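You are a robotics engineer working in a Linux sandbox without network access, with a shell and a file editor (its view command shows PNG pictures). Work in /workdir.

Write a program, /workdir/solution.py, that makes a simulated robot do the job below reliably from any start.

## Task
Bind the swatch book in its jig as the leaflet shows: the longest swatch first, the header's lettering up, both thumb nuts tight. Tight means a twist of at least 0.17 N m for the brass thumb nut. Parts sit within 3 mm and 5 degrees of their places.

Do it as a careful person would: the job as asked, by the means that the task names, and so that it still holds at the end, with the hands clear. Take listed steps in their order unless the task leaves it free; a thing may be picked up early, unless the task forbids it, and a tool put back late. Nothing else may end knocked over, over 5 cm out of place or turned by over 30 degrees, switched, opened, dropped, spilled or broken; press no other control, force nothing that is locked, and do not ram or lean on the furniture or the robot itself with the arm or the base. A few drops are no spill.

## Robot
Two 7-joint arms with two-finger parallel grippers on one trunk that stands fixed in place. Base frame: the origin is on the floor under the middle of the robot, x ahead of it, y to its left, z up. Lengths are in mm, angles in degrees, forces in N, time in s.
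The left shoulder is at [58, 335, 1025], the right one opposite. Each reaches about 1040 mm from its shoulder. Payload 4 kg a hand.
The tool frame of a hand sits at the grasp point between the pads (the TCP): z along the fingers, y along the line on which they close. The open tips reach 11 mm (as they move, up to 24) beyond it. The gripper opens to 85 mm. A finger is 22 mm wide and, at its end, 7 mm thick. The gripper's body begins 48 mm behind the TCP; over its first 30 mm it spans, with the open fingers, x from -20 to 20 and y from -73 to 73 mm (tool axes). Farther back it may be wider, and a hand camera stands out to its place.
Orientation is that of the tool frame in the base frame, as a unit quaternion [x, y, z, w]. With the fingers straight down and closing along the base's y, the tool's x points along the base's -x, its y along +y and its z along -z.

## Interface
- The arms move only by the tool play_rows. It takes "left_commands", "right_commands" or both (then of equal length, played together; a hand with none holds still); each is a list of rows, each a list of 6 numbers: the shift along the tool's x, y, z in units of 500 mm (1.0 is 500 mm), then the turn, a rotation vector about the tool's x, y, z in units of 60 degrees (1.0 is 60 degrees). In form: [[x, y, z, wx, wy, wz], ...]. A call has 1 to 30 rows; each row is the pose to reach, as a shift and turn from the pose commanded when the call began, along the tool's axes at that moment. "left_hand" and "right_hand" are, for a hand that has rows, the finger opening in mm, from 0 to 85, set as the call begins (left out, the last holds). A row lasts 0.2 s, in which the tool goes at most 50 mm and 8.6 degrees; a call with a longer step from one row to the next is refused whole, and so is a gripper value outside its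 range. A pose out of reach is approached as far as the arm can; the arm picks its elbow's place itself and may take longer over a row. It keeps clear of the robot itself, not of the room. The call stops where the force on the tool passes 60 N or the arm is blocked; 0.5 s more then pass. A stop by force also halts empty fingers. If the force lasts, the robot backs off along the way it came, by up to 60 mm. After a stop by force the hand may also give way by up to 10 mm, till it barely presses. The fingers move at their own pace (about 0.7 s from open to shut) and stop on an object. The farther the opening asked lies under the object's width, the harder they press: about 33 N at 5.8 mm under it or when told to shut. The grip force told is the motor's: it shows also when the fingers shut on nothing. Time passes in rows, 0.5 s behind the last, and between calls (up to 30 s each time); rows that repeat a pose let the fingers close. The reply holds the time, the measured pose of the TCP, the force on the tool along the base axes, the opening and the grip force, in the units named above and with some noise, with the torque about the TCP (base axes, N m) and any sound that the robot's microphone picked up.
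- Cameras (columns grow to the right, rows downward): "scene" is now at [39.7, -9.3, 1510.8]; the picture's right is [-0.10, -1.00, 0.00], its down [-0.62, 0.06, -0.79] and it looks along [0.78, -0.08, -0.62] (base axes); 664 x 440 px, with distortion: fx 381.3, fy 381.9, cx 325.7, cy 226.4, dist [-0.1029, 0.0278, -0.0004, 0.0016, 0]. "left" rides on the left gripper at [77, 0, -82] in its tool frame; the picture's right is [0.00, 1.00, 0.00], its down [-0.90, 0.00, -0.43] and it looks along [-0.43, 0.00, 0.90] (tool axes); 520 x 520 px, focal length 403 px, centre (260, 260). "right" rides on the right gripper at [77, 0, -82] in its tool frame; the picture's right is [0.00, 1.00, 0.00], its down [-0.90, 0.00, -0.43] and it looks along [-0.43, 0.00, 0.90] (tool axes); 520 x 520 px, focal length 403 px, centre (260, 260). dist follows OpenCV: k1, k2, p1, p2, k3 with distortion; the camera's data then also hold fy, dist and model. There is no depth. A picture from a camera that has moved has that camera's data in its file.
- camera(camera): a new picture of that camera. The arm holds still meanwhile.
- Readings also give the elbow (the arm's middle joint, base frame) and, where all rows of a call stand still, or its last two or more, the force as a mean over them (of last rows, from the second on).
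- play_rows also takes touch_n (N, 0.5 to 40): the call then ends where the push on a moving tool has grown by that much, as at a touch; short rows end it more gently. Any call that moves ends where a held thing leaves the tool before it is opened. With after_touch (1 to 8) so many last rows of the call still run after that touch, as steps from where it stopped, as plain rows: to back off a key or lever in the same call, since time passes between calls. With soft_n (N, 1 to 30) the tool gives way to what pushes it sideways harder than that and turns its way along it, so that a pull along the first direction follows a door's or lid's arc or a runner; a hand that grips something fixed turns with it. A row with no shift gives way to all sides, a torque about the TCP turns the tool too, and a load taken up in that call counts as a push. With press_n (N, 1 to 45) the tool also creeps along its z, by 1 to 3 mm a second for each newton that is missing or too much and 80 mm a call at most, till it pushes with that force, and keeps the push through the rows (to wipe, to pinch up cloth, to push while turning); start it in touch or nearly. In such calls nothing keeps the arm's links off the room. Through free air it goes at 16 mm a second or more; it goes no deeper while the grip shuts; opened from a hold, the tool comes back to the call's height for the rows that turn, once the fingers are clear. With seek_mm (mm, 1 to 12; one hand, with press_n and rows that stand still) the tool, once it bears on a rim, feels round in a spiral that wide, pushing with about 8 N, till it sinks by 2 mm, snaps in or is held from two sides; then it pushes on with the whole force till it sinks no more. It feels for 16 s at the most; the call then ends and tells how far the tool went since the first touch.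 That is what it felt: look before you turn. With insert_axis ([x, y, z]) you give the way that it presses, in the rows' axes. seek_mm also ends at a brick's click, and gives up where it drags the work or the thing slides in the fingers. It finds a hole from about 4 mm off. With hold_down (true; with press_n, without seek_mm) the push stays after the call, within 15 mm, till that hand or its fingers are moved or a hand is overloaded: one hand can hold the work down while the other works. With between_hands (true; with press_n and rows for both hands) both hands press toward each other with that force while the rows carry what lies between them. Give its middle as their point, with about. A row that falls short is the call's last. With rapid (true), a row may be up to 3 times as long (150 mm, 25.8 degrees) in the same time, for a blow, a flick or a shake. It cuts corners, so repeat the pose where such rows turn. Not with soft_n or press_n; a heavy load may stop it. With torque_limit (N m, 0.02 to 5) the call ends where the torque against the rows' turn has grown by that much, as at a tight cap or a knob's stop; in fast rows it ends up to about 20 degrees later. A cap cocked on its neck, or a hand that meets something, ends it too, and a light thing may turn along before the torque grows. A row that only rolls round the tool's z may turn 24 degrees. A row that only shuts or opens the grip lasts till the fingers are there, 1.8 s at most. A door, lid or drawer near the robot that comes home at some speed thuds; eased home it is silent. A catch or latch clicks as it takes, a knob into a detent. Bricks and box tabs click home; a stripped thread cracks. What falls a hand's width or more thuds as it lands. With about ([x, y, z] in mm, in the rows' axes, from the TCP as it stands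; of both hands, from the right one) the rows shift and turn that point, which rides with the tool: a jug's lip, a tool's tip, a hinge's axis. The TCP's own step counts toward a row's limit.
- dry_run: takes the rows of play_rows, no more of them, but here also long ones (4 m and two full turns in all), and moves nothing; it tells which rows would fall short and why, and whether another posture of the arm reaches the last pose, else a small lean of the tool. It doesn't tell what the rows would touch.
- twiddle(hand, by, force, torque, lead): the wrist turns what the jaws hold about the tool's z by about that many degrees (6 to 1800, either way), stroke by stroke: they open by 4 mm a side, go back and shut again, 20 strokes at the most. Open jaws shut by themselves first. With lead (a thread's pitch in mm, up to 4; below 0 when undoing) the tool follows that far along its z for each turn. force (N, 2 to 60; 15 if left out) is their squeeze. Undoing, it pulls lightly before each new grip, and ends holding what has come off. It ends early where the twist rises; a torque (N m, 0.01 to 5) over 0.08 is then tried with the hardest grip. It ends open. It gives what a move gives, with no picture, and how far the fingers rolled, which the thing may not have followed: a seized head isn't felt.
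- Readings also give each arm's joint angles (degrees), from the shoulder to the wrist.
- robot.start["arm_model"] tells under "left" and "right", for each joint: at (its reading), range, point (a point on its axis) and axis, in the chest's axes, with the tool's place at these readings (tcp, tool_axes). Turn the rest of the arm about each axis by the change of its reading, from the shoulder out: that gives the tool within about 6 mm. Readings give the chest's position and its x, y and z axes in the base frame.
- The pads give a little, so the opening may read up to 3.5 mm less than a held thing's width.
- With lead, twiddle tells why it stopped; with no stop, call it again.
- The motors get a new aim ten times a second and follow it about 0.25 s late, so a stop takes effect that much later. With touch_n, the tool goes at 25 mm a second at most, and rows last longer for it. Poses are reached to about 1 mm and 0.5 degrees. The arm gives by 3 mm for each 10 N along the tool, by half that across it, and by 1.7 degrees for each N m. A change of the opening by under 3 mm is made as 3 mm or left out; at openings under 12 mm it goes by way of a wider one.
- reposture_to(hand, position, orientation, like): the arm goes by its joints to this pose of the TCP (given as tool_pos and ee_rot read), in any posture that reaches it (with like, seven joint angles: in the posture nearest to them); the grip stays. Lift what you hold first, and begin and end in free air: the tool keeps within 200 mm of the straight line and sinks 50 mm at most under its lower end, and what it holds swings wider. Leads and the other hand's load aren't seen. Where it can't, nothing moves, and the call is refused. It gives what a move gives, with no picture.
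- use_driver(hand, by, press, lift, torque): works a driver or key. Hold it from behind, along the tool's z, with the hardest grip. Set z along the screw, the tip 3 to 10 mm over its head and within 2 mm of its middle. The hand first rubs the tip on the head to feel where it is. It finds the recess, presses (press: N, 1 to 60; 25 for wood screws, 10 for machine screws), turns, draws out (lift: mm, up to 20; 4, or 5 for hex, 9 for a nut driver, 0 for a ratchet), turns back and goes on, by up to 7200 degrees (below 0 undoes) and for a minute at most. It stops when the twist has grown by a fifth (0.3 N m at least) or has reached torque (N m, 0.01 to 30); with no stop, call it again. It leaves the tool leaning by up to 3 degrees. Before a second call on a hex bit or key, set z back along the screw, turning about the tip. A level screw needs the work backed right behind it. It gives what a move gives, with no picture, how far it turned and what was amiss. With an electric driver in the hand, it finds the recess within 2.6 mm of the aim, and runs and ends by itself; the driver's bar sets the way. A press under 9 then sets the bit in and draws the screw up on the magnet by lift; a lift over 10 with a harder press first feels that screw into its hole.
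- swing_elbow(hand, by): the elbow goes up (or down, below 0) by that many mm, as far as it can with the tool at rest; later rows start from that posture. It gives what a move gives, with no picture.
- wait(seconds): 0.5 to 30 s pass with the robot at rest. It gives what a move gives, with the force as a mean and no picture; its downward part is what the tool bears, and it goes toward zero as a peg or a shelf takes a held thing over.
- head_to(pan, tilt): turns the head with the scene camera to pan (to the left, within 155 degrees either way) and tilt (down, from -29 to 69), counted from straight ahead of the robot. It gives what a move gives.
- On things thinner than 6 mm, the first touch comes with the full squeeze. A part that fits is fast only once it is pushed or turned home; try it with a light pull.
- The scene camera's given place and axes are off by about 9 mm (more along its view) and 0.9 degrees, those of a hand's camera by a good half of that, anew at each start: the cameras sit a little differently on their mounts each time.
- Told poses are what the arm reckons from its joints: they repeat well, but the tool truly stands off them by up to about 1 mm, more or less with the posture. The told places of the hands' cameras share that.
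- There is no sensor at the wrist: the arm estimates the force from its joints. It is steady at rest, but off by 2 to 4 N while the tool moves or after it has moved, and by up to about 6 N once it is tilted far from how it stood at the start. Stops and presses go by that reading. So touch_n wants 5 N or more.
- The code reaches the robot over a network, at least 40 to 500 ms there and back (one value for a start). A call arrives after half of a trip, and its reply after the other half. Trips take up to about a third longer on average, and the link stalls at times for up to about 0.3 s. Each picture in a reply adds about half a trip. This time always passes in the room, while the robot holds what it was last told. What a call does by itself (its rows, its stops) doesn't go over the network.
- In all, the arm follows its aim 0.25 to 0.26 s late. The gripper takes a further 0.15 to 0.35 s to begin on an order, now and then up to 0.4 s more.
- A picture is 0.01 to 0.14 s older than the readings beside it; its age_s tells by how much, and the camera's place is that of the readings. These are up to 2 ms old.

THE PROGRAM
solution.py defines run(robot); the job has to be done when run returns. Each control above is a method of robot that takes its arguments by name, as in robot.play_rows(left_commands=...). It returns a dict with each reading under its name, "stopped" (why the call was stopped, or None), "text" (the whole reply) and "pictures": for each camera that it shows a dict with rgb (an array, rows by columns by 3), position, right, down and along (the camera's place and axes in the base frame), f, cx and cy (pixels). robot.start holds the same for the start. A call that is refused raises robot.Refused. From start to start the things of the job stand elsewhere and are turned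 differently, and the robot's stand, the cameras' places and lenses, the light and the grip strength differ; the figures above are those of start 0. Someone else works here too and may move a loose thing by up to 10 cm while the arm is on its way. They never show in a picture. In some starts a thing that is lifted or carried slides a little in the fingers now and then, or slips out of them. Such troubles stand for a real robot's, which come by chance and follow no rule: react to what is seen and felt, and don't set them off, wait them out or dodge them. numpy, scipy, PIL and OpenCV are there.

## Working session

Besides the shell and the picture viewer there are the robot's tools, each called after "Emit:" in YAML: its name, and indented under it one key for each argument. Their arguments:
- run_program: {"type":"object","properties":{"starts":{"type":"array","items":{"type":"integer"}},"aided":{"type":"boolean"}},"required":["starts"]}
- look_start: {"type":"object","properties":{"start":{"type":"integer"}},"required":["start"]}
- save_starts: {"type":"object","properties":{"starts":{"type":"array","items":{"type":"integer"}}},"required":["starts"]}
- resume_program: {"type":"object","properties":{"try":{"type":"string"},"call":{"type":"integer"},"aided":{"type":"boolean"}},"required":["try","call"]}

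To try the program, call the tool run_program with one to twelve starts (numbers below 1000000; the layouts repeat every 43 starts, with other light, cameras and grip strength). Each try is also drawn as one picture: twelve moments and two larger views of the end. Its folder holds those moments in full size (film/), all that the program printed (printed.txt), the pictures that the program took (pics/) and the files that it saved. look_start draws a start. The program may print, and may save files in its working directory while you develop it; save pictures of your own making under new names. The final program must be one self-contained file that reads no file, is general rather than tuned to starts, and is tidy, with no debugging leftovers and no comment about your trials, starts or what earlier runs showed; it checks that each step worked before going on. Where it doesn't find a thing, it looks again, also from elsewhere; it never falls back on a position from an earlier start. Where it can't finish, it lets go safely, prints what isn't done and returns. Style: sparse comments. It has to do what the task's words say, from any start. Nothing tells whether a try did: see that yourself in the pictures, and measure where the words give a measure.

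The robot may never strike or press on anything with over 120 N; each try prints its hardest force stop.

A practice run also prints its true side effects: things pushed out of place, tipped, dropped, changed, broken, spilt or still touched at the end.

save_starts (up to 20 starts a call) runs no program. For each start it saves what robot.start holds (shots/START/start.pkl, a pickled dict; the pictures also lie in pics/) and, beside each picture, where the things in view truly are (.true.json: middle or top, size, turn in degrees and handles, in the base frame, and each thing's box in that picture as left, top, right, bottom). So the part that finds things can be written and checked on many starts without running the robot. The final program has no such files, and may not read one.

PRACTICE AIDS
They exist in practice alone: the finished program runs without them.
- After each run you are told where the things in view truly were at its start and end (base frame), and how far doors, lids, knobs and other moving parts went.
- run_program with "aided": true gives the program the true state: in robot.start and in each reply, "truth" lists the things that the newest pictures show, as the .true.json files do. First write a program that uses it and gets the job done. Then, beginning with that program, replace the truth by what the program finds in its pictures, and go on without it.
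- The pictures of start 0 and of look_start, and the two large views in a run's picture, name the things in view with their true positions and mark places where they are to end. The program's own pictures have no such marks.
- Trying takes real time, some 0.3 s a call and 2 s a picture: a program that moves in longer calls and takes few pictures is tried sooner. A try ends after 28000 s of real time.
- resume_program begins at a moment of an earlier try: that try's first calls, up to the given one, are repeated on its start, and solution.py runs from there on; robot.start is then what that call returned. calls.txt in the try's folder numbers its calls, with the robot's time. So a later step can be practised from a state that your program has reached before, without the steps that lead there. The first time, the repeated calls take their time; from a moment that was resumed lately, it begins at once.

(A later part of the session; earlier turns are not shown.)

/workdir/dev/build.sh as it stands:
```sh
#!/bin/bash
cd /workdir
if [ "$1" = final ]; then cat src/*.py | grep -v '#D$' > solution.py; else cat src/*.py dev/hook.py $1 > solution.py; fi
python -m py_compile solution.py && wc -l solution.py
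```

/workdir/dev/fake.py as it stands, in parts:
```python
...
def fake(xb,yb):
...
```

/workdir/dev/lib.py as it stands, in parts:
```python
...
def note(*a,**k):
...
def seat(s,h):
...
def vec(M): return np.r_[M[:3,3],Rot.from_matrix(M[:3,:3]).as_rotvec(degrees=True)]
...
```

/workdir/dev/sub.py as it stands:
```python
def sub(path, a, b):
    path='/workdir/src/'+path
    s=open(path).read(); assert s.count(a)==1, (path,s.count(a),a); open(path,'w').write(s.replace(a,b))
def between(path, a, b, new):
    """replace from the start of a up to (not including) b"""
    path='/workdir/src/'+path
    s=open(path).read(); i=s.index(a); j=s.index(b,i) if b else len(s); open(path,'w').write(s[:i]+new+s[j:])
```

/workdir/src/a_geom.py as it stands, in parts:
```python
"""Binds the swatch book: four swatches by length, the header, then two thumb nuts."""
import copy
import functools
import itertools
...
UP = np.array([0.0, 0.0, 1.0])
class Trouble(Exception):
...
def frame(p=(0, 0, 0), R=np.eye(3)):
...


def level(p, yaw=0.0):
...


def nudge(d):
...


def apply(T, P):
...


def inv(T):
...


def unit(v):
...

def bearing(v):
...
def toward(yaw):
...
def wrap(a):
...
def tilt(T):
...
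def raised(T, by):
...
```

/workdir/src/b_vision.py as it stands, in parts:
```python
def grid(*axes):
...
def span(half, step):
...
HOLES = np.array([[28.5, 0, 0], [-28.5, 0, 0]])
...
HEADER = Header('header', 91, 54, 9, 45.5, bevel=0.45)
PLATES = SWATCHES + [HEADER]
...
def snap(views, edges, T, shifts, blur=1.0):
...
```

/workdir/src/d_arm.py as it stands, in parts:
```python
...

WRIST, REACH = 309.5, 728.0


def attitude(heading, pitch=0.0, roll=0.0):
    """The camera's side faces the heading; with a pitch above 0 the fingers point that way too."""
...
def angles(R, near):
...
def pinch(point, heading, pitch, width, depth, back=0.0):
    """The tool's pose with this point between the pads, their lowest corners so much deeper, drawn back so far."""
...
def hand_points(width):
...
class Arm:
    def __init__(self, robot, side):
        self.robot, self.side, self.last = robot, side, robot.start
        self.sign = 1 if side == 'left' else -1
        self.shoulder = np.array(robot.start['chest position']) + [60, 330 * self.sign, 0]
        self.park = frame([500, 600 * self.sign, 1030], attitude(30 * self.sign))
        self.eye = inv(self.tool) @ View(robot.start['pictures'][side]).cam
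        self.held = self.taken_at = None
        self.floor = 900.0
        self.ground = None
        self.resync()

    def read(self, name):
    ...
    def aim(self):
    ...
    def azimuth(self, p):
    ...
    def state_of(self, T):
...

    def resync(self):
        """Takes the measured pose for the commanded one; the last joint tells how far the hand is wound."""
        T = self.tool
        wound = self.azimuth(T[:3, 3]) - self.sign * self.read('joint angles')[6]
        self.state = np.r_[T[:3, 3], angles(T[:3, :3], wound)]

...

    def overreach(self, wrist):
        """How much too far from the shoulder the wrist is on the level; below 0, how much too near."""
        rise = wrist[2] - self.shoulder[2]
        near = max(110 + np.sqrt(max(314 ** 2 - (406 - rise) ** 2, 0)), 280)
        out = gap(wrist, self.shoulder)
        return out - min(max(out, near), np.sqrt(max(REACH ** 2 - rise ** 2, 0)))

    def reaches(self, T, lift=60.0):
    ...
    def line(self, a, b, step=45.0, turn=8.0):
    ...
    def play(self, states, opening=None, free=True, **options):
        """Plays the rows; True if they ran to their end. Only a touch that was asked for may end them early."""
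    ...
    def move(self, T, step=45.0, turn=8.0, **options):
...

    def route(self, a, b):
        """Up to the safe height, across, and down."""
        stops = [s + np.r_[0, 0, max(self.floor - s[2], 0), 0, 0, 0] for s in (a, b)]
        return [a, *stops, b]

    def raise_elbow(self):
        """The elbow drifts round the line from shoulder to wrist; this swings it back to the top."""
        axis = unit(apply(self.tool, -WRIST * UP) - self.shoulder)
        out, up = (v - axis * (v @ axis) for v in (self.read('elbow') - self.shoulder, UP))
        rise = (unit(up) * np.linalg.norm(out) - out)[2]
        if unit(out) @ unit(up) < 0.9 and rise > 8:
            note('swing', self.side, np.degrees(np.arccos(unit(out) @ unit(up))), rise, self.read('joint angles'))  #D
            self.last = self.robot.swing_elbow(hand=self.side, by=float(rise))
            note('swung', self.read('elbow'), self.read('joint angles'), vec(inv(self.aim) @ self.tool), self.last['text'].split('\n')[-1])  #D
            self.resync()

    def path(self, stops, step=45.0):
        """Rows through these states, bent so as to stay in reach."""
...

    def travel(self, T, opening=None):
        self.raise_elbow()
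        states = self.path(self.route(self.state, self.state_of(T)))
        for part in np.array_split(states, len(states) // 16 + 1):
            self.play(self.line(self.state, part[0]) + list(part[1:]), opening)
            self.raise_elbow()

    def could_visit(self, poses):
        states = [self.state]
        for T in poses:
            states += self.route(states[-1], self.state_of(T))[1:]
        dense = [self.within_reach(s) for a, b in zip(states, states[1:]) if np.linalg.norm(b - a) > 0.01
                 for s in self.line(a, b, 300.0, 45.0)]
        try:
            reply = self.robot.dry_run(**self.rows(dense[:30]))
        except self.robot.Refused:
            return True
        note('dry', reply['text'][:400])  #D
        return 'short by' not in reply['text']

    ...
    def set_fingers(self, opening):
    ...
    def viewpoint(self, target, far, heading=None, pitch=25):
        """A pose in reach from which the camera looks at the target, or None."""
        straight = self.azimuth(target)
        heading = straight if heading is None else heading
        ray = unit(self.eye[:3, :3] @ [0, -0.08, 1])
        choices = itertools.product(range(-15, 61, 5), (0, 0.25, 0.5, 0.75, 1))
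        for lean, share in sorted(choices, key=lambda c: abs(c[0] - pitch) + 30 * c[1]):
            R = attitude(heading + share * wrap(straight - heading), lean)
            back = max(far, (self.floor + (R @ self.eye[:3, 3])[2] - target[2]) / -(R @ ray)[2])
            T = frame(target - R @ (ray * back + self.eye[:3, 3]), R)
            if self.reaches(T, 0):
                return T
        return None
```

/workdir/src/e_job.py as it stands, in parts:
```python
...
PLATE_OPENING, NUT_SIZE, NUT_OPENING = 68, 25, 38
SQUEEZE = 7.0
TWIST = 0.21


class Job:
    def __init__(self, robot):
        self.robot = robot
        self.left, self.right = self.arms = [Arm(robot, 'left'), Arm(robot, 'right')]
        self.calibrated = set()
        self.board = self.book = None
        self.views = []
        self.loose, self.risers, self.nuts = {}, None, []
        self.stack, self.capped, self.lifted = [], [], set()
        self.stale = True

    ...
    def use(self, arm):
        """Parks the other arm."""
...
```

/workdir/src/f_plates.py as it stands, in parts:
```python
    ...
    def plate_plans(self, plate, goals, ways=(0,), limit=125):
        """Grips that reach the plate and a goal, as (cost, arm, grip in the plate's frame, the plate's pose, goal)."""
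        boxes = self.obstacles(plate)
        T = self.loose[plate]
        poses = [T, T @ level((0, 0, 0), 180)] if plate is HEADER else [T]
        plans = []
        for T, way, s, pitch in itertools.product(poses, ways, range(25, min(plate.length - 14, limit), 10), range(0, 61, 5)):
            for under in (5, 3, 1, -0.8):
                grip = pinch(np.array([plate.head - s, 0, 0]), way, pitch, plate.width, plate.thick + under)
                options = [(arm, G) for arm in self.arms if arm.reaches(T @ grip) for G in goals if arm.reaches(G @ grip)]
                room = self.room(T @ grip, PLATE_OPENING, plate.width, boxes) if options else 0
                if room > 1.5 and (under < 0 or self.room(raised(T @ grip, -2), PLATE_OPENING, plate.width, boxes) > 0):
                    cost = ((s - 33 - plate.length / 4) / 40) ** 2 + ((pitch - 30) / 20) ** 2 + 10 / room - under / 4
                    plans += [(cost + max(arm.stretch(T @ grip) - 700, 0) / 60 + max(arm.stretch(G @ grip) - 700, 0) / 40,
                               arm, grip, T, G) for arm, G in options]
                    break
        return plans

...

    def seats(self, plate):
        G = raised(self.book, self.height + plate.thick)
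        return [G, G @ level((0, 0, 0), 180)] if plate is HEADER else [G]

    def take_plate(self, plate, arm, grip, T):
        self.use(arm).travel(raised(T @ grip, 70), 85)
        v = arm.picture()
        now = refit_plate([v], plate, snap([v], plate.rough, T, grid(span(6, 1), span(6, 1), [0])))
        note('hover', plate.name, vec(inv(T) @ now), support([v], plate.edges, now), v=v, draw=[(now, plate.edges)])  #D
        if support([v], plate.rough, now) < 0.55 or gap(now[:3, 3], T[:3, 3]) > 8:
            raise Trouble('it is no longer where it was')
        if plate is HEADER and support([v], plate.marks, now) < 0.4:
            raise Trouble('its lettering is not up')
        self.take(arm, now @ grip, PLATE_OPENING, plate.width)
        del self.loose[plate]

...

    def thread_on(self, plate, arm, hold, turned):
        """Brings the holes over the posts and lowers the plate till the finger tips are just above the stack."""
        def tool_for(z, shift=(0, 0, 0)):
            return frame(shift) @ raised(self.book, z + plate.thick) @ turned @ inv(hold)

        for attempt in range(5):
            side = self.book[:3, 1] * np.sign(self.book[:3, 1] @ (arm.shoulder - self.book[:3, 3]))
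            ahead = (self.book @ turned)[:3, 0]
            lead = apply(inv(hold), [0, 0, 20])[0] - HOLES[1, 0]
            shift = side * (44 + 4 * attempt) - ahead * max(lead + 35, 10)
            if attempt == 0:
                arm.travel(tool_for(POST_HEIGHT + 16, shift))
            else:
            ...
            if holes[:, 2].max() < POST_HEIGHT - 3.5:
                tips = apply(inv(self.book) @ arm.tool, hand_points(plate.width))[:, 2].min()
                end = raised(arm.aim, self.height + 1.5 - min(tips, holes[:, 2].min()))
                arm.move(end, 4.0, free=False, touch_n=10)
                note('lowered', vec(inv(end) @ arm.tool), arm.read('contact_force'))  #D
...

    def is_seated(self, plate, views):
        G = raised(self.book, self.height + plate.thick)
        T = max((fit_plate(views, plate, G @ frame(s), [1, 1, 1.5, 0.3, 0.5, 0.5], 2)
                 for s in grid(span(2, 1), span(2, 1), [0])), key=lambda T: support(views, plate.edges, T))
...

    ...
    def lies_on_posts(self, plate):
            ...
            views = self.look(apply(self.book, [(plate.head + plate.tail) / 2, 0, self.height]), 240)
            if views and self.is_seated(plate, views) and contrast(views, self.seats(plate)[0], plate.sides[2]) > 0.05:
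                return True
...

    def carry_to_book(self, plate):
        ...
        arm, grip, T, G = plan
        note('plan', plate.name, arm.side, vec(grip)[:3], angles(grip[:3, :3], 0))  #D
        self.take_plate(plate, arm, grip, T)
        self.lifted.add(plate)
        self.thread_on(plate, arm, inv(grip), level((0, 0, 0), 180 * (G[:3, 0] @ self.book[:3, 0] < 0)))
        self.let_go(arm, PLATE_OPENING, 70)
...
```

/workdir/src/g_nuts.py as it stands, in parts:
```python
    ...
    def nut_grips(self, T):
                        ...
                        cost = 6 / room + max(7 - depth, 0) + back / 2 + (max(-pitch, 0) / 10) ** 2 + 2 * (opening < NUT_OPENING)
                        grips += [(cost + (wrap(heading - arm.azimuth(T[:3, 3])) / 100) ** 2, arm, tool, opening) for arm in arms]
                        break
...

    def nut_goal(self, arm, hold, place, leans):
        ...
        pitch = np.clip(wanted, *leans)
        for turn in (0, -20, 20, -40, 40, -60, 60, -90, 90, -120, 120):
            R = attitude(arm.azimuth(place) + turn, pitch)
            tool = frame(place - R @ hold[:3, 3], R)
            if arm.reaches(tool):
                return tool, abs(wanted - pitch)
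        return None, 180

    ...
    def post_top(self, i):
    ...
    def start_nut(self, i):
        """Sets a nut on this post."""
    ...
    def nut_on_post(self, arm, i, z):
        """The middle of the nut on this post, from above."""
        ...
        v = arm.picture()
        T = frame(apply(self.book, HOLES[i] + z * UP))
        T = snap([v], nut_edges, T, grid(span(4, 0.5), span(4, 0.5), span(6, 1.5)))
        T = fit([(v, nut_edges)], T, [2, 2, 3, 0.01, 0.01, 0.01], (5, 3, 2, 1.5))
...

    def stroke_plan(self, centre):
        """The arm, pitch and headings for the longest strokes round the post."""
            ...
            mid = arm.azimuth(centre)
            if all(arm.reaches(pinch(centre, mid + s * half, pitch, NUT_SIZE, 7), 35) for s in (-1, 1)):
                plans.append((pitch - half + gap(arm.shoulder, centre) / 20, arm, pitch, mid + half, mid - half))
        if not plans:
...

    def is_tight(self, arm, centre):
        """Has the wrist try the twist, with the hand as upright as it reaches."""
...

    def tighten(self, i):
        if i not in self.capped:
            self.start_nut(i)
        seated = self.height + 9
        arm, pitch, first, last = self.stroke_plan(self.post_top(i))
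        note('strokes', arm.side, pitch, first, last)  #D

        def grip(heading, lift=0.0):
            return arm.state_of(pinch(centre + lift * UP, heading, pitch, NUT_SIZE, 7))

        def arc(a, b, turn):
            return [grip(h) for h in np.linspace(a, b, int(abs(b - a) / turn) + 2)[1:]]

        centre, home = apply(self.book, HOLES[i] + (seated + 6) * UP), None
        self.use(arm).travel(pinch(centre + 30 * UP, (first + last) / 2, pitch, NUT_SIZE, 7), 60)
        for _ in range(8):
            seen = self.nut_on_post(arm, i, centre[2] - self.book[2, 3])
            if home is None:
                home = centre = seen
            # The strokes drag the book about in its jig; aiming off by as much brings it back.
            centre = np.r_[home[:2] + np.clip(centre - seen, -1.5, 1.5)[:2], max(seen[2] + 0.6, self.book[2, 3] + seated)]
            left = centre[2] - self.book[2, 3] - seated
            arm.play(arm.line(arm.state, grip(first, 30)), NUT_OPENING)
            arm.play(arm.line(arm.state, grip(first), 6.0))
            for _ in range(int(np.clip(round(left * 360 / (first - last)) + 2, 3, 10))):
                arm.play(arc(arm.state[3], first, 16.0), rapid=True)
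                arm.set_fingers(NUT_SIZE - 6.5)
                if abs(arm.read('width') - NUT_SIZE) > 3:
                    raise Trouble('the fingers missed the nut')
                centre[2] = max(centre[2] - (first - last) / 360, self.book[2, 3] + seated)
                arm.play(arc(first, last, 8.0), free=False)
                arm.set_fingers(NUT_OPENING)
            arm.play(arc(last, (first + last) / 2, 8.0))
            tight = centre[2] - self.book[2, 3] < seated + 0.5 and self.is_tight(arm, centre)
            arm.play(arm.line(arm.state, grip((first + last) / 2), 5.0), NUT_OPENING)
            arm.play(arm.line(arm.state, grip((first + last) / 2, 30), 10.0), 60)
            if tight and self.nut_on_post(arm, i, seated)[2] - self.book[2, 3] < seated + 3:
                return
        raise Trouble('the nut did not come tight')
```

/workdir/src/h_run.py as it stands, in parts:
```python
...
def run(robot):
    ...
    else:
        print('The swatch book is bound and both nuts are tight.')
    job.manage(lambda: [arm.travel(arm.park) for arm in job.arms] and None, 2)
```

```bash
cd /workdir/dev && cp -r ../src ../src_016 && python - <<'E'
from sub import *
sub('d_arm.py',"WRIST, REACH = 309.5, 728.0\n","UPPER_ARM, FOREARM, WRIST, REACH = 420.0, 314.0, 309.5, 728.0\nLEAST_BEND = 12.0\n")
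sub('d_arm.py',"""        self.ground = None
        self.resync()
""","""        self.ground = None
        self.resync(self.azimuth(self.tool[:3, 3]) - self.sign * self.read('joint angles')[6])
""")
between('d_arm.py',"    def resync(self):","    def overreach(",'''    def resync(self, heading=None):
        """Takes the measured pose for the commanded one, with the hand wound about as far as the heading says."""
        T = self.tool
        self.state = np.r_[T[:3, 3], angles(T[:3, :3], self.state[3] if heading is None else heading)]

    def stretch(self, T):
        return np.linalg.norm(apply(T, -WRIST * UP) - self.shoulder)

    def bend(self, T):
        """How far the hand is bent down from the forearm, with the elbow up. Near 0 the wrist may turn over."""
        wrist, far = apply(T, -WRIST * UP) - self.shoulder, np.clip(self.stretch(T), 200, REACH)
        slope = np.arccos((FOREARM ** 2 + far ** 2 - UPPER_ARM ** 2) / (2 * FOREARM * far)) - np.arcsin(unit(wrist)[2])
        return -np.degrees(np.arcsin(T[:3, 2] @ (np.sin(slope) * toward(bearing(wrist)) + np.cos(slope) * UP)))

    def strain(self, T):
        return max(self.stretch(T) - 700, 0) / 45 + max(LEAST_BEND - self.bend(T), 0) / 8

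''')
sub('d_arm.py',"max(314 ** 2 - (406 - rise)","max(FOREARM ** 2 - (406 - rise)")
between('d_arm.py',"    def route(self","    def raise_elbow(",'''    def kept_bent(self, state):
        while abs(state[4]) > 2 and self.bend(frame(state[:3], attitude(*state[3:]))) < LEAST_BEND:
            state = state + [0, 0, 6, 0, -2 * np.sign(state[4]), 0]
        return state

    def route(self, a, b):
        """Up to the safe height, across, and down."""
        start, end = (s + np.r_[0, 0, max(self.floor - s[2], 0), 0, 0, 0] for s in (a, b))
        return [a, start, *(self.kept_bent(s) for s in [start] + self.line(start, end, 200.0, 30.0)), end, b]

    def untangle(self):
        """Takes a shoulder or wrist that has turned over back to its usual side."""
        here = self.state
        self.play(self.path([here, here + [0, 0, max(self.floor + 100 - here[2], 1), 0, 0, 0]]))
        way = self.azimuth(apply(self.aim, -WRIST * UP))
        like = [-self.sign * way, 45, 0, 80, 0, 60, self.sign * (way - self.state[3])]
        note('untangle', self.side, self.read('joint angles'), self.bend(self.tool))  #D
        with contextlib.suppress(self.robot.Refused):
            self.last = self.robot.reposture_to(hand=self.side, position=self.read('tool_pos'), orientation=self.read('ee_rot'),
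                                                like=[float(a) for a in like])
        note('untangled', self.read('joint angles'), vec(inv(self.aim) @ self.tool))  #D
        self.resync()
        self.play(self.path([self.state, here]))

    def keep_posture(self):
        if self.bend(self.tool) > LEAST_BEND - 3:
            joints = self.read('joint angles')
            if min(joints[1], joints[5]) < 0 and self.state[2] > self.floor - 20:
                self.untangle()
            self.raise_elbow()

''')
between('d_arm.py',"    def travel(self","    def could_visit(",'''    def travel(self, T, opening=None):
        self.keep_posture()
        stops = self.route(self.state, self.state_of(T))
        legs = [stops[:3], stops[2:]] if stops[2][2] > stops[1][2] else [stops]
        for states in map(self.path, legs):
            for part in np.array_split(states, len(states) // 16 + 1):
                self.play(self.line(self.state, part[0]) + list(part[1:]), opening)
                self.keep_posture()

''')
sub('d_arm.py',"            if self.reaches(T, 0):\n","            if self.reaches(T, 0) and self.bend(T) > LEAST_BEND:\n")
sub('a_geom.py',"import copy\n","import contextlib\nimport copy\n")

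# plates
sub('f_plates.py',"""                    plans += [(cost + max(arm.stretch(T @ grip) - 700, 0) / 60 + max(arm.stretch(G @ grip) - 700, 0) / 40,
                               arm, grip, T, G) for arm, G in options]
""","""                    plans += [(cost + arm.strain(T @ grip) + arm.strain(G @ grip) + tilt(G) / 4, arm, grip, T, G) for arm, G in options]
""")
between('f_plates.py',"    def seats(self","    def take_plate(",'''    def seat(self, plate):
        return raised(self.book, self.height + plate.thick)

    def approaches(self, plate):
        """The plate on the posts; their play allows a slight roll, which lets an arm reach farther."""
        rolls = np.degrees(0.42 / plate.thick) * np.array([0, -0.5, 0.5, -1, 1])
        return [raised(self.book, self.height) @ nudge([0, 0, 0, roll, 0, 0]) @ level(plate.thick * UP, turn)
                for roll in rolls for turn in ((0, 180) if plate is HEADER else (0,))]

''')
sub('f_plates.py',"def thread_on(self, plate, arm, hold, turned):","def thread_on(self, plate, arm, hold, goal):")
sub('f_plates.py',"""        for attempt in range(5):
            side =""","""        turned = inv(self.seat(plate)) @ goal
        for attempt in range(5):
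            side =""")
sub('f_plates.py',"""                tips = apply(inv(self.book) @ arm.tool, hand_points(plate.width))[:, 2].min()
                end = raised(arm.aim, self.height + 1.5 - min(tips, holes[:, 2].min()))
""","""                tips = apply(inv(self.book) @ arm.tool, hand_points(plate.width))[:, 2].min()
                end = raised(arm.aim, self.height + 1.5 - min(tips, holes[:, 2].min()))
""")
sub('f_plates.py',"""    def is_seated(self, plate, views):
        G = raised(self.book, self.height + plate.thick)
""","""    def is_seated(self, plate, views):
        G = self.seat(plate)
""")
sub('f_plates.py',"""        G = raised(self.book, self.height + plate.thick)
        tools = [G @ pinch(""","""        tools = [self.seat(plate) @ pinch(""")
sub('f_plates.py',"self.seats(plate)[0]","self.seat(plate)")
s=open('/workdir/src/f_plates.py').read().replace("self.seats(plate)","self.approaches(plate)").replace("self.thread_on(plate, arm, inv(grip), level((0, 0, 0), 180 * (G[:3, 0] @ self.book[:3, 0] < 0)))","self.thread_on(plate, arm, inv(grip), G)").replace("angles(grip[:3, :3], 0))  #D","angles(grip[:3, :3], 0), tilt(G), arm.bend(T @ grip))  #D")
open('/workdir/src/f_plates.py','w').write(s)

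# nuts
sub('g_nuts.py',"grips += [(cost + (wrap(heading - arm.azimuth(T[:3, 3])) / 100) ** 2, arm, tool, opening) for arm in arms]",
"grips += [(cost + (wrap(heading - arm.azimuth(T[:3, 3])) / 100) ** 2 + arm.strain(tool), arm, tool, opening)\n                                  for arm in arms]")
sub('g_nuts.py',"""        for turn in (0, -20, 20, -40, 40, -60, 60, -90, 90, -120, 120):
            R = attitude(arm.azimuth(place) + turn, pitch)
            tool = frame(place - R @ hold[:3, 3], R)
            if arm.reaches(tool):
""","""        for turn in (0, -20, 20, -40, 40, -60, 60, -90, 90, -120, 120):
            R = attitude(arm.azimuth(place) + turn, pitch)
            tool = frame(place - R @ hold[:3, 3], R)
            if arm.reaches(tool) and arm.bend(tool) > LEAST_BEND:
""")
sub('g_nuts.py',"""            if all(arm.reaches(pinch(centre, mid + s * half, pitch, NUT_SIZE, 7), 35) for s in (-1, 1)):
""","""            tools = [pinch(centre, mid + s * half, pitch, NUT_SIZE, 7) for s in (-1, 0, 1)]
            if all(arm.reaches(tool, 35) and arm.bend(tool) > LEAST_BEND for tool in tools):
""")
between('g_nuts.py',"    def is_tight(self","    def tighten(",'''    def mean_twist(self, arm, centre, states):
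        """The torque about the post along these steps; single readings scatter too much."""
        twists = []
        for state in states:
            arm.play([state], free=False)
            twists.append((arm.read('moment') + np.cross(arm.tool[:3, 3] - centre, arm.read('contact_force')) / 1000)[2])
        return np.mean(twists)

''')
between('g_nuts.py',"    def tighten(",None,'''    def tighten(self, i):
        """Runs the nut down and turns on till the pads slip on it; notes the twist at which they do."""
        if i not in self.capped:
            self.start_nut(i)
        seated = self.book[2, 3] + self.height + 9
        arm, pitch, first, last = self.stroke_plan(self.post_top(i))
        mid, twists = (first + last) / 2, []
        note('strokes', arm.side, pitch, first, last)  #D

        def grip(heading, lift=0.0):
            return arm.state_of(pinch(centre + lift * UP, heading, pitch, NUT_SIZE, 7))

        def arc(a, b, turn):
            return [grip(h) for h in np.linspace(a, b, int(abs(b - a) / turn) + 2)[1:]]

        def take_hold(heading):
            arm.play(arc(arm.state[3], heading, 16.0), rapid=True)
            arm.set_fingers(NUT_SIZE - HARD_SQUEEZE)
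            if abs(arm.read('width') - NUT_SIZE) > 3:
                raise Trouble('the fingers missed the nut')

        centre = np.r_[self.post_top(i)[:2], seated + 6]
        self.use(arm).travel(pinch(centre + 30 * UP, mid, pitch, NUT_SIZE, 7), 60)
        home = centre = seen = self.nut_on_post(arm, i, centre[2])
        for _ in range(8):
            # The strokes drag the book about in its jig; aiming off by as much brings it back.
            centre = np.r_[home[:2] + np.clip(centre - seen, -1.5, 1.5)[:2], max(seen[2] + 0.6, seated)]
            arm.play(arm.line(arm.state, grip(first, 30)), NUT_OPENING)
            arm.play(arm.line(arm.state, grip(first), 6.0))
            for _ in range(int(np.clip(round((centre[2] - seated) * 360 / (first - last)) + 3, 3, 10))):
                take_hold(first)
                centre[2] = max(centre[2] - (first - last) / 360, seated)
                arm.play(arc(first, last, 8.0), free=False)
                arm.set_fingers(NUT_OPENING)
            if centre[2] < seated + 0.5:
                steps = arc(mid + 30, mid - 30, 2.5)
                arm.play(arc(last, mid + 30, 8.0))
                idle = self.mean_twist(arm, centre, steps)
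                take_hold(mid + 30)
                twists.append(self.mean_twist(arm, centre, steps) - idle)
                note('twist', idle, twists[-1], arm.read('finger_force'))  #D
                arm.set_fingers(NUT_OPENING)
            arm.play(arc(arm.state[3], mid, 8.0))
            arm.play(arm.line(arm.state, grip(mid, 30), 10.0), 60)
            seen = self.nut_on_post(arm, i, centre[2])
            bearing_twists = [twist for twist in twists if twist > TIGHT / 2]
            if seen[2] < seated + 3 and bearing_twists and (twists[-1] > 1.2 * TIGHT or len(bearing_twists) == 3):
                self.twists.append(max(twists))
                return
        raise Trouble('the nut did not come tight')
''')
sub('g_nuts.py',"""        T = frame(apply(self.book, HOLES[i] + z * UP))
        T = snap([v], nut_edges, T, grid(span(4, 0.5)""","""        T = frame([*self.post_top(i)[:2], z])
        T = snap([v], nut_edges, T, grid(span(4, 0.5)""")
sub('e_job.py',"SQUEEZE = 7.0\nTWIST = 0.21\n","SQUEEZE, HARD_SQUEEZE = 7.0, 11.0\nTIGHT = 0.17\n")
sub('e_job.py',"self.stack, self.capped, self.lifted = [], [], set()","self.stack, self.capped, self.twists, self.lifted = [], [], [], set()")
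sub('h_run.py',"""        print('The swatch book is bound and both nuts are tight.')
""","""        print('The swatch book is bound; the nuts took {:.2f} and {:.2f} N m.'.format(*job.twists))
        if min(job.twists) < TIGHT:
            print('Not sure: the fingers slip on a nut before it is felt to be tight.')
""")
E
cat > t21.py <<'E'
from fake import *
for xb in (650,700,750):
  for yb in (70,20,-30,-80,-130,-180,-230):
    job=fake(xb,yb); out=[]
    for p in PLATES:
        P=sorted(job.plate_plans(p,job.approaches(p)),key=lambda q:q[0])
        def d(q): c,arm,grip,T,G=q; return f'{arm.side[0]}{angles(grip[:3,:3],0)[1]:.0f}/{p.head-grip[0,3]:.0f} c{c:.1f} t{tilt(G):.0f} b{min(arm.bend(T@grip),arm.bend(G@grip)):.0f}'
        out.append((d(P[0]) if P else '-'))
        del job.loose[p]; job.stack.append(p)
    print(xb,yb,' | '.join(out),[(a.side[0],p,round(f-l)) for i in (0,1) for a,p,f,l in [job.stroke_plan(job.post_top(i))]])
E
time python t21.py
```

```text
650 70 l20/107 c0.1 t0 b17 | r25/108 c0.1 t0 b14 | r40/91 c-0.1 t0 b34 | l25/68 c-0.6 t0 b52 | l30/49 c-0.5 t0 b29 [('l', 15, 140), ('l', 15, 140)]
650 20 r45/112 c0.7 t0 b28 | r25/98 c0.3 t0 b12 | r30/89 c-0.2 t0 b42 | r20/67 c-0.6 t0 b17 | l30/49 c-0.5 t0 b44 [('l', 15, 140), ('l', 15, 140)]
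650 -30 r40/111 c-0.2 t0 b33 | r20/107 c0.4 t0 b17 | r30/89 c-0.2 t0 b34 | r20/67 c-0.6 t0 b16 | l30/49 c-0.5 t0 b43 [('l', 15, 140), ('l', 15, 140)]
650 -80 r30/109 c-0.4 t0 b42 | r20/107 c0.4 t0 b16 | r30/89 c-0.2 t0 b28 | r20/67 c-0.6 t0 b16 | r30/49 c-0.5 t0 b27 [('l', 15, 140), ('r', 15, 140)]
650 -130 r30/109 c-0.4 t0 b35 | r20/107 c0.4 t0 b15 | r30/89 c-0.2 t0 b22 | r20/67 c-0.6 t0 b17 | r30/49 c-0.5 t0 b28 [('r', 15, 140), ('r', 15, 140)]
650 -180 r30/109 c-0.4 t0 b28 | r20/107 c0.4 t0 b15 | r30/89 c-0.2 t0 b16 | r20/67 c-0.6 t0 b18 | r30/49 c-0.5 t0 b30 [('r', 15, 140), ('r', 15, 140)]
650 -230 r30/109 c-0.4 t0 b22 | r20/107 c0.4 t0 b16 | r30/89 c-0.1 t0 b11 | r25/68 c-0.7 t0 b12 | r30/49 c-0.5 t0 b32 [('r', 15, 140), ('r', 15, 140)]
700 70 l20/47 c1.8 t2 b33 | r30/109 c0.6 t0 b10 | r45/92 c0.5 t0 b33 | r30/69 c1.4 t4 b6 | l30/49 c-0.5 t0 b35 [('l', 15, 140), ('l', 15, 140)]
700 20 l10/45 c2.5 t2 b54 | r25/108 c0.4 t0 b16 | r35/90 c-0.2 t0 b40 | r25/68 c0.1 t2 b13 | l30/49 c-0.5 t0 b51 [('l', 15, 140), ('l', 15, 140)]
700 -30 r40/111 c0.3 t0 b39 | r25/108 c0.1 t0 b14 | r30/89 c-0.2 t0 b40 | r25/68 c-0.6 t0 b13 | l30/49 c-0.5 t0 b33 [('l', 15, 140), ('l', 15, 140)]
700 -80 r35/110 c-0.4 t0 b40 | r25/108 c0.1 t0 b13 | r30/89 c-0.2 t0 b33 | r25/68 c-0.8 t0 b13 | r30/49 c-0.5 t0 b33 [('l', 15, 140), ('r', 15, 140)]
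700 -130 r30/109 c-0.4 t0 b41 | r25/108 c0.2 t0 b12 | r30/89 c-0.2 t0 b27 | r25/68 c-0.8 t0 b13 | r30/49 c-0.5 t0 b34 [('r', 15, 140), ('r', 15, 140)]
700 -180 r30/109 c-0.4 t0 b33 | r25/108 c0.1 t0 b12 | r30/89 c-0.2 t0 b21 | r25/68 c-0.8 t0 b15 | r30/49 c-0.5 t0 b36 [('r', 15, 140), ('r', 15, 140)]
700 -230 r30/109 c-0.4 t0 b27 | r25/108 c0.1 t0 b13 | r30/89 c-0.2 t0 b16 | r25/68 c-0.8 t0 b18 | r30/49 c-0.5 t0 b38 [('r', 15, 140), ('r', 15, 140)]
750 70 - | r45/122 c5.6 t4 b-12 | r50/113 c3.9 t4 b29 | r50/113 c9.4 t4 b-32 | l35/50 c0.0 t0 b38 [('l', 15, 140), ('l', 15, 120)]
750 20 - | r35/120 c3.1 t4 b3 | r50/93 c1.7 t2 b21 | r40/101 c5.8 t4 b-14 | l35/50 c0.1 t0 b37 [('l', 15, 120), ('l', 25, 120)]
750 -30 r50/123 c2.0 t0 b32 | r30/109 c1.5 t4 b11 | r40/91 c0.9 t2 b29 | r35/70 c2.3 t4 b-0 | l40/61 c0.3 t0 b32 [('l', 20, 120), ('l', 30, 120)]
750 -80 r45/112 c0.7 t0 b30 | r30/109 c1.2 t2 b10 | r40/91 c0.5 t0 b22 | r30/69 c0.9 t4 b10 | r40/61 c0.7 t1 b32 [('l', 30, 120), ('r', 20, 100)]
750 -130 r35/110 c0.1 t0 b39 | r30/109 c0.9 t0 b9 | r35/90 c0.3 t0 b24 | r30/69 c0.3 t2 b10 | r40/61 c0.3 t0 b34 [('r', 30, 120), ('r', 20, 120)]
750 -180 r30/109 c0.0 t0 b41 | r25/108 c0.6 t0 b19 | r35/90 c0.2 t0 b18 | r30/69 c-0.0 t2 b12 | r35/50 c0.0 t0 b39 [('r', 20, 120), ('r', 15, 120)]
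750 -230 r30/109 c0.0 t0 b34 | r25/108 c0.6 t0 b20 | r30/89 c0.2 t0 b22 | r30/69 c-0.3 t0 b15 | r30/49 c-0.0 t0 b44 [('r', 15, 120), ('r', 15, 140)]
real	1m2.181s
user	1m1.909s
sys	0m0.340s
```

```bash
cd /workdir && cat > dev/x_flip.py <<'E'
def _run(robot):
    st=dict(robot.start); st['pictures']={s:robot.camera(camera=s)['pictures'][s] for s in ('left','right')}; robot.start=st
    arm=Arm(robot,'right'); arm.resync(40); arm.held=54; arm.floor=852
    note('state',arm.state,arm.bend(arm.tool))
    arm.untangle()
    robot.camera(camera='right'); note('after',arm.read('width'),[t for t in robot.truth if 'cream' in t['name']])
E
dev/build.sh dev/x_flip.py
```

```text
1580 solution.py
```

Emit:
resume_program:
  try: "016_start3"
  call: 87
  aided: true

```text
start 3: the program ran to its end; ended at 142 s after 6 calls; force stops 0; side effects: sb cream is still touched; picture: runs/021_start3/film.png
truly, at the start (base frame, mm): blue linen swatch middle [650.0, 295.0, 763.0], turned 180.0 degrees; cream linen swatch middle [650.0, -165.0, 763.0], turned 180.0 degrees; red linen swatch middle [650.0, 205.0, 763.0], turned 180.0 degrees; yellow linen swatch middle [650.0, -255.0, 763.0], turned 180.0 degrees; walnut header middle [570.0, 70.0, 764.0], turned -90.0 degrees; brass thumb nut middle [489.0, -27.0, 749.0], turned 168.0 degrees; brass thumb nut middle [617.0, -56.0, 759.0], turned 91.0 degrees; binding jig middle [650.0, 20.0, 750.0], turned -90.0 degrees; swatch book back middle [680.0, 20.0, 778.0], turned -90.0 degrees
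truly, at the end (base frame, mm): blue linen swatch middle [681.0, 30.0, 763.0], turned -90.0 degrees; cream linen swatch middle [645.0, -53.0, 836.0], turned -131.0 degrees; red linen swatch middle [650.0, 205.0, 763.0], turned 180.0 degrees; yellow linen swatch middle [650.0, -255.0, 763.0], turned 180.0 degrees; walnut header middle [570.0, 70.0, 764.0], turned -90.0 degrees; brass thumb nut middle [489.0, -27.0, 749.0], turned 168.0 degrees; brass thumb nut middle [617.0, -56.0, 759.0], turned 91.0 degrees; binding jig middle [650.0, 20.0, 750.0], turned -90.0 degrees; swatch book back middle [680.0, 20.0, 778.0], turned -90.0 degrees; loose thread middle [517.0, 724.0, 741.0]; swatch book leaflet middle [954.0, -5.0, 873.0], turned -97.0 degrees; loose thread middle [516.0, 828.0, 741.0]; staple box middle [915.0, -296.0, 754.0], turned -84.0 degrees; seat foam middle [830.0, 700.0, 772.0]; bare seat pad middle [830.0, 700.0, 747.0], turned -94.0 degrees
```

```bash
cd /workdir && cut -c1-300 runs/021_start3/out.txt; cat runs/021_start3/calls.txt | tail -8; dev/build.sh
```

```text
2 t0 state: [635.1  -64.6  850.4   48.53  35.07  -0.1 ] 9.01
3 t140 untangle: right [-20.7, 50.5, -68.5, 92.3, -122.9, -37.5, 166.5] 23.33
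4 t140 untangled: [-20.7, 50.5, -68.5, 92.3, -122.9, -37.5, 166.5] [-0.07  0.24  0.01 -0.02  0.01  0.05]
6 t142 after: 54.00 [{'name': 'cream linen swatch', 'centre': [645.0, -53.0, 836.0], 'size': [190.0, 54.0, 6.0], 'yaw': -131.0, 'tilt': 0, 'foot_top_z': [832.0, 839.0]}]
85 133.3 s play_rows
86 136.0 s play_rows
87 137.8 s swing_elbow
88 138.0 s camera
89 138.2 s camera
90 139.8 s play_rows
91 141.7 s play_rows
92 141.9 s camera
1574 solution.py
```

```bash
cd /workdir && cat > dev/x_flip.py <<'E'
def _run(robot):
    st=dict(robot.start); st['pictures']={s:robot.camera(camera=s)['pictures'][s] for s in ('left','right')}; robot.start=st
    arm=Arm(robot,'right'); arm.resync(40); arm.held=54; arm.floor=852
    note('state',arm.state,arm.bend(arm.tool))
    arm.play(arm.path([arm.state,arm.state+[0,0,100,0,0,0]]))
    def attempt(tag,T,like):
        try:
            k=dict(like=[float(x) for x in like]) if like is not None else {}
            arm.last=robot.reposture_to(hand='right',position=list(T[:3,3]),orientation=list(Rot.from_matrix(T[:3,:3]).as_quat()),**k); arm.resync()
            note(tag,'ok',arm.read('joint angles'),arm.state,arm.last['text'].split('\n')[-1],arm.read('width')); return arm.read('joint angles')[5]>0
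        except robot.Refused as e: note(tag,'refused',e)
    j=np.array(arm.read('joint angles')); way=arm.azimuth(apply(arm.aim,-WRIST*UP))
    canon=[way,45,0,80,0,60,-(way-arm.state[3])]
    flip=j*[1,1,1,1,1,-1,1]+[0,0,0,0,180,0,-180]
    note('j',j,canon,flip)
    if attempt('canon',arm.tool,canon) or attempt('flip',arm.tool,flip): return
    for share in (.5,1):
        w=apply(arm.tool,-WRIST*UP); f=unit(w-arm.read('elbow')); z=arm.tool[:3,2]
        r=Rot.from_rotvec(unit(np.cross(z,f))*np.arccos(z@f)*share*.9).as_matrix()
        arm.move(frame(w,r)@frame(-w)@arm.aim); j=np.array(arm.read('joint angles')); note('aligned',j,arm.state)
        flip=j*[1,1,1,1,1,-1,1]+[0,0,0,0,180,0,-180]
        if attempt('canon',arm.tool,canon) or attempt('flip',arm.tool,flip): return
E
dev/build.sh dev/x_flip.py
```

```text
1596 solution.py
```

Emit:
resume_program:
  try: "016_start3"
  call: 87
  aided: true

```text
start 3: the program ran to its end; ended at 147 s after 10 calls; force stops 0; side effects: sb cream is still touched; picture: runs/022_start3/film.png
truly, at the start (base frame, mm): blue linen swatch middle [650.0, 295.0, 763.0], turned 180.0 degrees; cream linen swatch middle [650.0, -165.0, 763.0], turned 180.0 degrees; red linen swatch middle [650.0, 205.0, 763.0], turned 180.0 degrees; yellow linen swatch middle [650.0, -255.0, 763.0], turned 180.0 degrees; walnut header middle [570.0, 70.0, 764.0], turned -90.0 degrees; brass thumb nut middle [489.0, -27.0, 749.0], turned 168.0 degrees; brass thumb nut middle [617.0, -56.0, 759.0], turned 91.0 degrees; binding jig middle [650.0, 20.0, 750.0], turned -90.0 degrees; swatch book back middle [680.0, 20.0, 778.0], turned -90.0 degrees
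truly, at the end (base frame, mm): blue linen swatch middle [681.0, 30.0, 763.0], turned -90.0 degrees; cream linen swatch middle [677.0, 77.0, 1115.0], turned -127.0 degrees; red linen swatch middle [650.0, 205.0, 763.0], turned 180.0 degrees; yellow linen swatch middle [650.0, -255.0, 763.0], turned 180.0 degrees; walnut header middle [570.0, 70.0, 764.0], turned -90.0 degrees; brass thumb nut middle [489.0, -27.0, 749.0], turned 168.0 degrees; brass thumb nut middle [617.0, -56.0, 759.0], turned 91.0 degrees; loose thread middle [517.0, 724.0, 741.0]; swatch book back middle [680.0, 20.0, 778.0], turned -90.0 degrees; loose thread middle [516.0, 828.0, 741.0]; binding jig middle [650.0, 20.0, 750.0], turned -90.0 degrees; swatch book leaflet middle [954.0, -5.0, 873.0], turned -97.0 degrees; seat foam middle [830.0, 700.0, 772.0]; bare seat pad middle [830.0, 700.0, 747.0], turned -94.0 degrees
```

```bash
cd /workdir && cut -c1-500 runs/022_start3/out.txt; cat runs/022_start3/calls.txt | tail -4; dev/build.sh
```

```text
2 t0 state: [635.1  -64.6  850.4   48.53  35.07  -0.1 ] 9.01
3 t140 j: [ -20.6   50.5  -68.2   92.3 -122.9  -37.3  166.6] [np.float64(16.150014433041015), 45, 0, 80, 0, 60, np.float64(32.32669403131086)] [-20.6  50.5 -68.2  92.3  57.1  37.3 -13.4]
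4 t140 canon: refused it found no way there; nothing moved
5 t140 flip: refused it found no way there; nothing moved
6 t141 aligned: [ -21.8   53.9  -73.6   92.2 -114.7  -24.3  161.3] [ 661.23   -1.16 1012.57   51.48   51.82    2.99]
7 t141 canon: refused it found no way there; nothing moved
8 t141 flip: refused it found no way there; nothing moved
9 t143 aligned: [ -22.4   56.1  -76.9   92.  -105.1   -4.5  153.6] [ 665.53   60.36 1117.69   58.29   73.71    6.57]
10 t147 canon: ok [-20.3, 50.1, -67.4, 92.6, -89.0, 4.1, 131.6] [ 667.1    59.4  1117.6    57.76   74.11    6.47] head pan, tilt: [-2.4, 52.2] 54.00
90 139.8 s play_rows
91 141.4 s play_rows
92 143.0 s play_rows
93 146.7 s reposture_to
1574 solution.py
```

```bash
cd /workdir && python - <<'E'
s=open('dev/x_flip.py').read()
i=s.index("    if attempt('canon',arm.tool,canon) or")
s=s[:i]+'''    T0=arm.tool
    def like_at(T):
        way=arm.azimuth(apply(T,-WRIST*UP)); return [way,45,0,80,0,60,-(way-arm.state_of(T)[3])]
    w=apply(arm.tool,-WRIST*UP); f=unit(w-arm.read('elbow')); z=arm.tool[:3,2]
    r=Rot.from_rotvec(unit(np.cross(z,f))*np.arccos(z@f)).as_matrix()
    arm.move(frame(w,r)@frame(-w)@arm.aim); note('aligned',arm.read('joint angles'),arm.state)
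    if attempt('back canon',T0,canon) or attempt('back flip',T0,flip): pass
    robot.camera(camera='right'); note('after',arm.read('width'),[t for t in robot.truth if 'cream' in t['name']])
'''
open('dev/x_flip.py','w').write(s)
E
dev/build.sh dev/x_flip.py
```

```text
1597 solution.py
```

Emit:
resume_program:
  try: "016_start3"
  call: 87
  aided: true

```text
start 3: the program ran to its end; ended at 142 s after 7 calls; force stops 0; side effects: sb cream is still touched; picture: runs/023_start3/film.png
truly, at the start (base frame, mm): blue linen swatch middle [650.0, 295.0, 763.0], turned 180.0 degrees; cream linen swatch middle [650.0, -165.0, 763.0], turned 180.0 degrees; red linen swatch middle [650.0, 205.0, 763.0], turned 180.0 degrees; yellow linen swatch middle [650.0, -255.0, 763.0], turned 180.0 degrees; walnut header middle [570.0, 70.0, 764.0], turned -90.0 degrees; brass thumb nut middle [489.0, -27.0, 749.0], turned 168.0 degrees; brass thumb nut middle [617.0, -56.0, 759.0], turned 91.0 degrees; binding jig middle [650.0, 20.0, 750.0], turned -90.0 degrees; swatch book back middle [680.0, 20.0, 778.0], turned -90.0 degrees
truly, at the end (base frame, mm): blue linen swatch middle [681.0, 30.0, 763.0], turned -90.0 degrees; cream linen swatch middle [686.0, 70.0, 1109.0], turned -128.0 degrees; red linen swatch middle [650.0, 205.0, 763.0], turned 180.0 degrees; yellow linen swatch middle [650.0, -255.0, 763.0], turned 180.0 degrees; walnut header middle [570.0, 70.0, 764.0], turned -90.0 degrees; brass thumb nut middle [489.0, -27.0, 749.0], turned 168.0 degrees; brass thumb nut middle [617.0, -56.0, 759.0], turned 91.0 degrees; loose thread middle [517.0, 724.0, 741.0]; swatch book back middle [680.0, 20.0, 778.0], turned -90.0 degrees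; binding jig middle [650.0, 20.0, 750.0], turned -90.0 degrees; loose thread middle [516.0, 828.0, 741.0]; swatch book leaflet middle [954.0, -5.0, 873.0], turned -97.0 degrees; seat foam middle [830.0, 700.0, 772.0]; bare seat pad middle [830.0, 700.0, 747.0], turned -94.0 degrees
```

```bash
cd /workdir && cut -c1-500 runs/023_start3/out.txt; cat runs/023_start3/calls.txt | tail -4; dev/build.sh
```

```text
2 t0 state: [635.1  -64.6  850.4   48.53  35.07  -0.1 ] 9.01
3 t140 j: [ -20.6   50.5  -68.2   92.3 -122.9  -37.3  166.6] [np.float64(16.150014433041015), 45, 0, 80, 0, 60, np.float64(32.32669403131086)] [-20.6  50.5 -68.2  92.3  57.1  37.3 -13.4]
4 t142 aligned: [-21.1, 51.8, -70.3, 92.0, -117.1, -0.9, 162.1] [ 675.19   52.25 1111.42   56.09   72.53    5.38]
5 t142 back canon: refused it found no way there; nothing moved
6 t142 back flip: refused it found no way there; nothing moved
7 t142 after: 54.00 [{'name': 'cream linen swatch', 'centre': [686.0, 70.0, 1109.0], 'size': [190.0, 54.0, 6.0], 'yaw': -128.0, 'tilt': 38, 'foot_top_z': [1046.0, 1171.0]}]
89 138.2 s camera
90 139.8 s play_rows
91 141.6 s play_rows
92 142.0 s camera
1574 solution.py
```

```bash
cd /workdir/dev && python - <<'E'
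from sub import *
between('d_arm.py',"    def untangle(self","    def raise_elbow(",'''    def untangle(self):
        """Takes a wrist that has turned over back to its usual side: through straight, then half round the forearm."""
        note('untangle', self.side, self.read('joint angles'), self.bend(self.tool))  #D
        here, high = self.state, self.state + [0, 0, max(self.floor + 100 - self.state[2], 1), 0, 0, 0]
        self.play(self.path([here, high]))
        wrist, fingers = apply(self.aim, -WRIST * UP), self.aim[:3, 2]
        forearm = unit(wrist - self.read('elbow'))
        hinge = unit(np.cross(forearm, fingers))
        inward = np.cross(forearm, hinge) * np.sign(hinge @ (self.shoulder - wrist)) * np.sign(np.cross(forearm, hinge) @ np.cross(forearm, hinge))
        straight = Rot.from_rotvec(-hinge * np.arccos(forearm @ fingers)).as_matrix() @ self.aim[:3, :3]
        stops = [self.state]
        for a in np.radians(range(0, 181, 15)):
            R = Rot.from_rotvec(20 * (np.sin(a) * inward - np.cos(a) * hinge), degrees=True).as_matrix() @ straight
            stops.append(np.r_[wrist + WRIST * R[:, 2], angles(R, stops[-1][3])])
        self.play(self.path(stops + [high, here], 25.0))
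        note('untangled', self.read('joint angles'), vec(inv(self.aim) @ self.tool))  #D

    def keep_posture(self):
        if self.bend(self.tool) > LEAST_BEND - 3:
            if self.read('joint angles')[5] < 0 and self.state[2] > self.floor - 20:
                self.untangle()
            self.raise_elbow()

''')
# rotating about (forearm x hinge) by a positive angle moves the fingers along (forearm x hinge) x forearm = hinge
sub('d_arm.py'," * np.sign(np.cross(forearm, hinge) @ np.cross(forearm, hinge))","")
sub('a_geom.py',"import contextlib\n","")
E
cat > x_flip.py <<'E'
def _run(robot):
    st=dict(robot.start); st['pictures']={s:robot.camera(camera=s)['pictures'][s] for s in ('left','right')}; robot.start=st
    arm=Arm(robot,'right'); arm.resync(40); arm.held=54; arm.floor=852
    note('state',arm.state,arm.bend(arm.tool))
    arm.untangle()
    robot.camera(camera='right'); note('after',arm.read('width'),[t for t in robot.truth if 'cream' in t['name']])
E
./build.sh dev/x_flip.py
```

```text
1581 solution.py
```

Emit:
resume_program:
  try: "016_start3"
  call: 87
  aided: true

```text
start 3: the program ran to its end; ended at 155 s after 7 calls; force stops 0; side effects: sb cream is still touched; picture: runs/024_start3/film.png
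truly, at the start (base frame, mm): blue linen swatch middle [650.0, 295.0, 763.0], turned 180.0 degrees; cream linen swatch middle [650.0, -165.0, 763.0], turned 180.0 degrees; red linen swatch middle [650.0, 205.0, 763.0], turned 180.0 degrees; yellow linen swatch middle [650.0, -255.0, 763.0], turned 180.0 degrees; walnut header middle [570.0, 70.0, 764.0], turned -90.0 degrees; brass thumb nut middle [489.0, -27.0, 749.0], turned 168.0 degrees; brass thumb nut middle [617.0, -56.0, 759.0], turned 91.0 degrees; binding jig middle [650.0, 20.0, 750.0], turned -90.0 degrees; swatch book back middle [680.0, 20.0, 778.0], turned -90.0 degrees
truly, at the end (base frame, mm): blue linen swatch middle [681.0, 30.0, 763.0], turned -90.0 degrees; cream linen swatch middle [645.0, -53.0, 836.0], turned -131.0 degrees; red linen swatch middle [650.0, 205.0, 763.0], turned 180.0 degrees; yellow linen swatch middle [650.0, -255.0, 763.0], turned 180.0 degrees; walnut header middle [570.0, 70.0, 764.0], turned -90.0 degrees; brass thumb nut middle [489.0, -27.0, 749.0], turned 168.0 degrees; brass thumb nut middle [617.0, -56.0, 759.0], turned 91.0 degrees; binding jig middle [650.0, 20.0, 750.0], turned -90.0 degrees; swatch book back middle [680.0, 20.0, 778.0], turned -90.0 degrees; loose thread middle [517.0, 724.0, 741.0]; swatch book leaflet middle [954.0, -5.0, 873.0], turned -97.0 degrees; loose thread middle [516.0, 828.0, 741.0]; staple box middle [915.0, -296.0, 754.0], turned -84.0 degrees; seat foam middle [830.0, 700.0, 772.0]; bare seat pad middle [830.0, 700.0, 747.0], turned -94.0 degrees
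```

```bash
cd /workdir && cut -c1-500 runs/024_start3/out.txt; cat runs/024_start3/calls.txt | tail -4; dev/build.sh
```

```text
2 t0 state: [635.1  -64.6  850.4   48.53  35.07  -0.1 ] 9.01
2 t0 untangle: right [-10.7, 49.9, -44.5, 98.4, -126.6, -15.9, 167.3] 9.01
6 t154 untangled: [5.5, 42.0, -16.3, 99.2, -38.5, 12.6, 69.5] [-0.26  0.05 -0.12 -0.02  0.05 -0.01]
7 t154 after: 54.00 [{'name': 'cream linen swatch', 'centre': [645.0, -53.0, 836.0], 'size': [190.0, 54.0, 6.0], 'yaw': -131.0, 'tilt': 0, 'foot_top_z': [832.0, 839.0]}]
91 146.4 s play_rows
92 153.1 s play_rows
93 154.5 s play_rows
94 154.6 s camera
1575 solution.py
```

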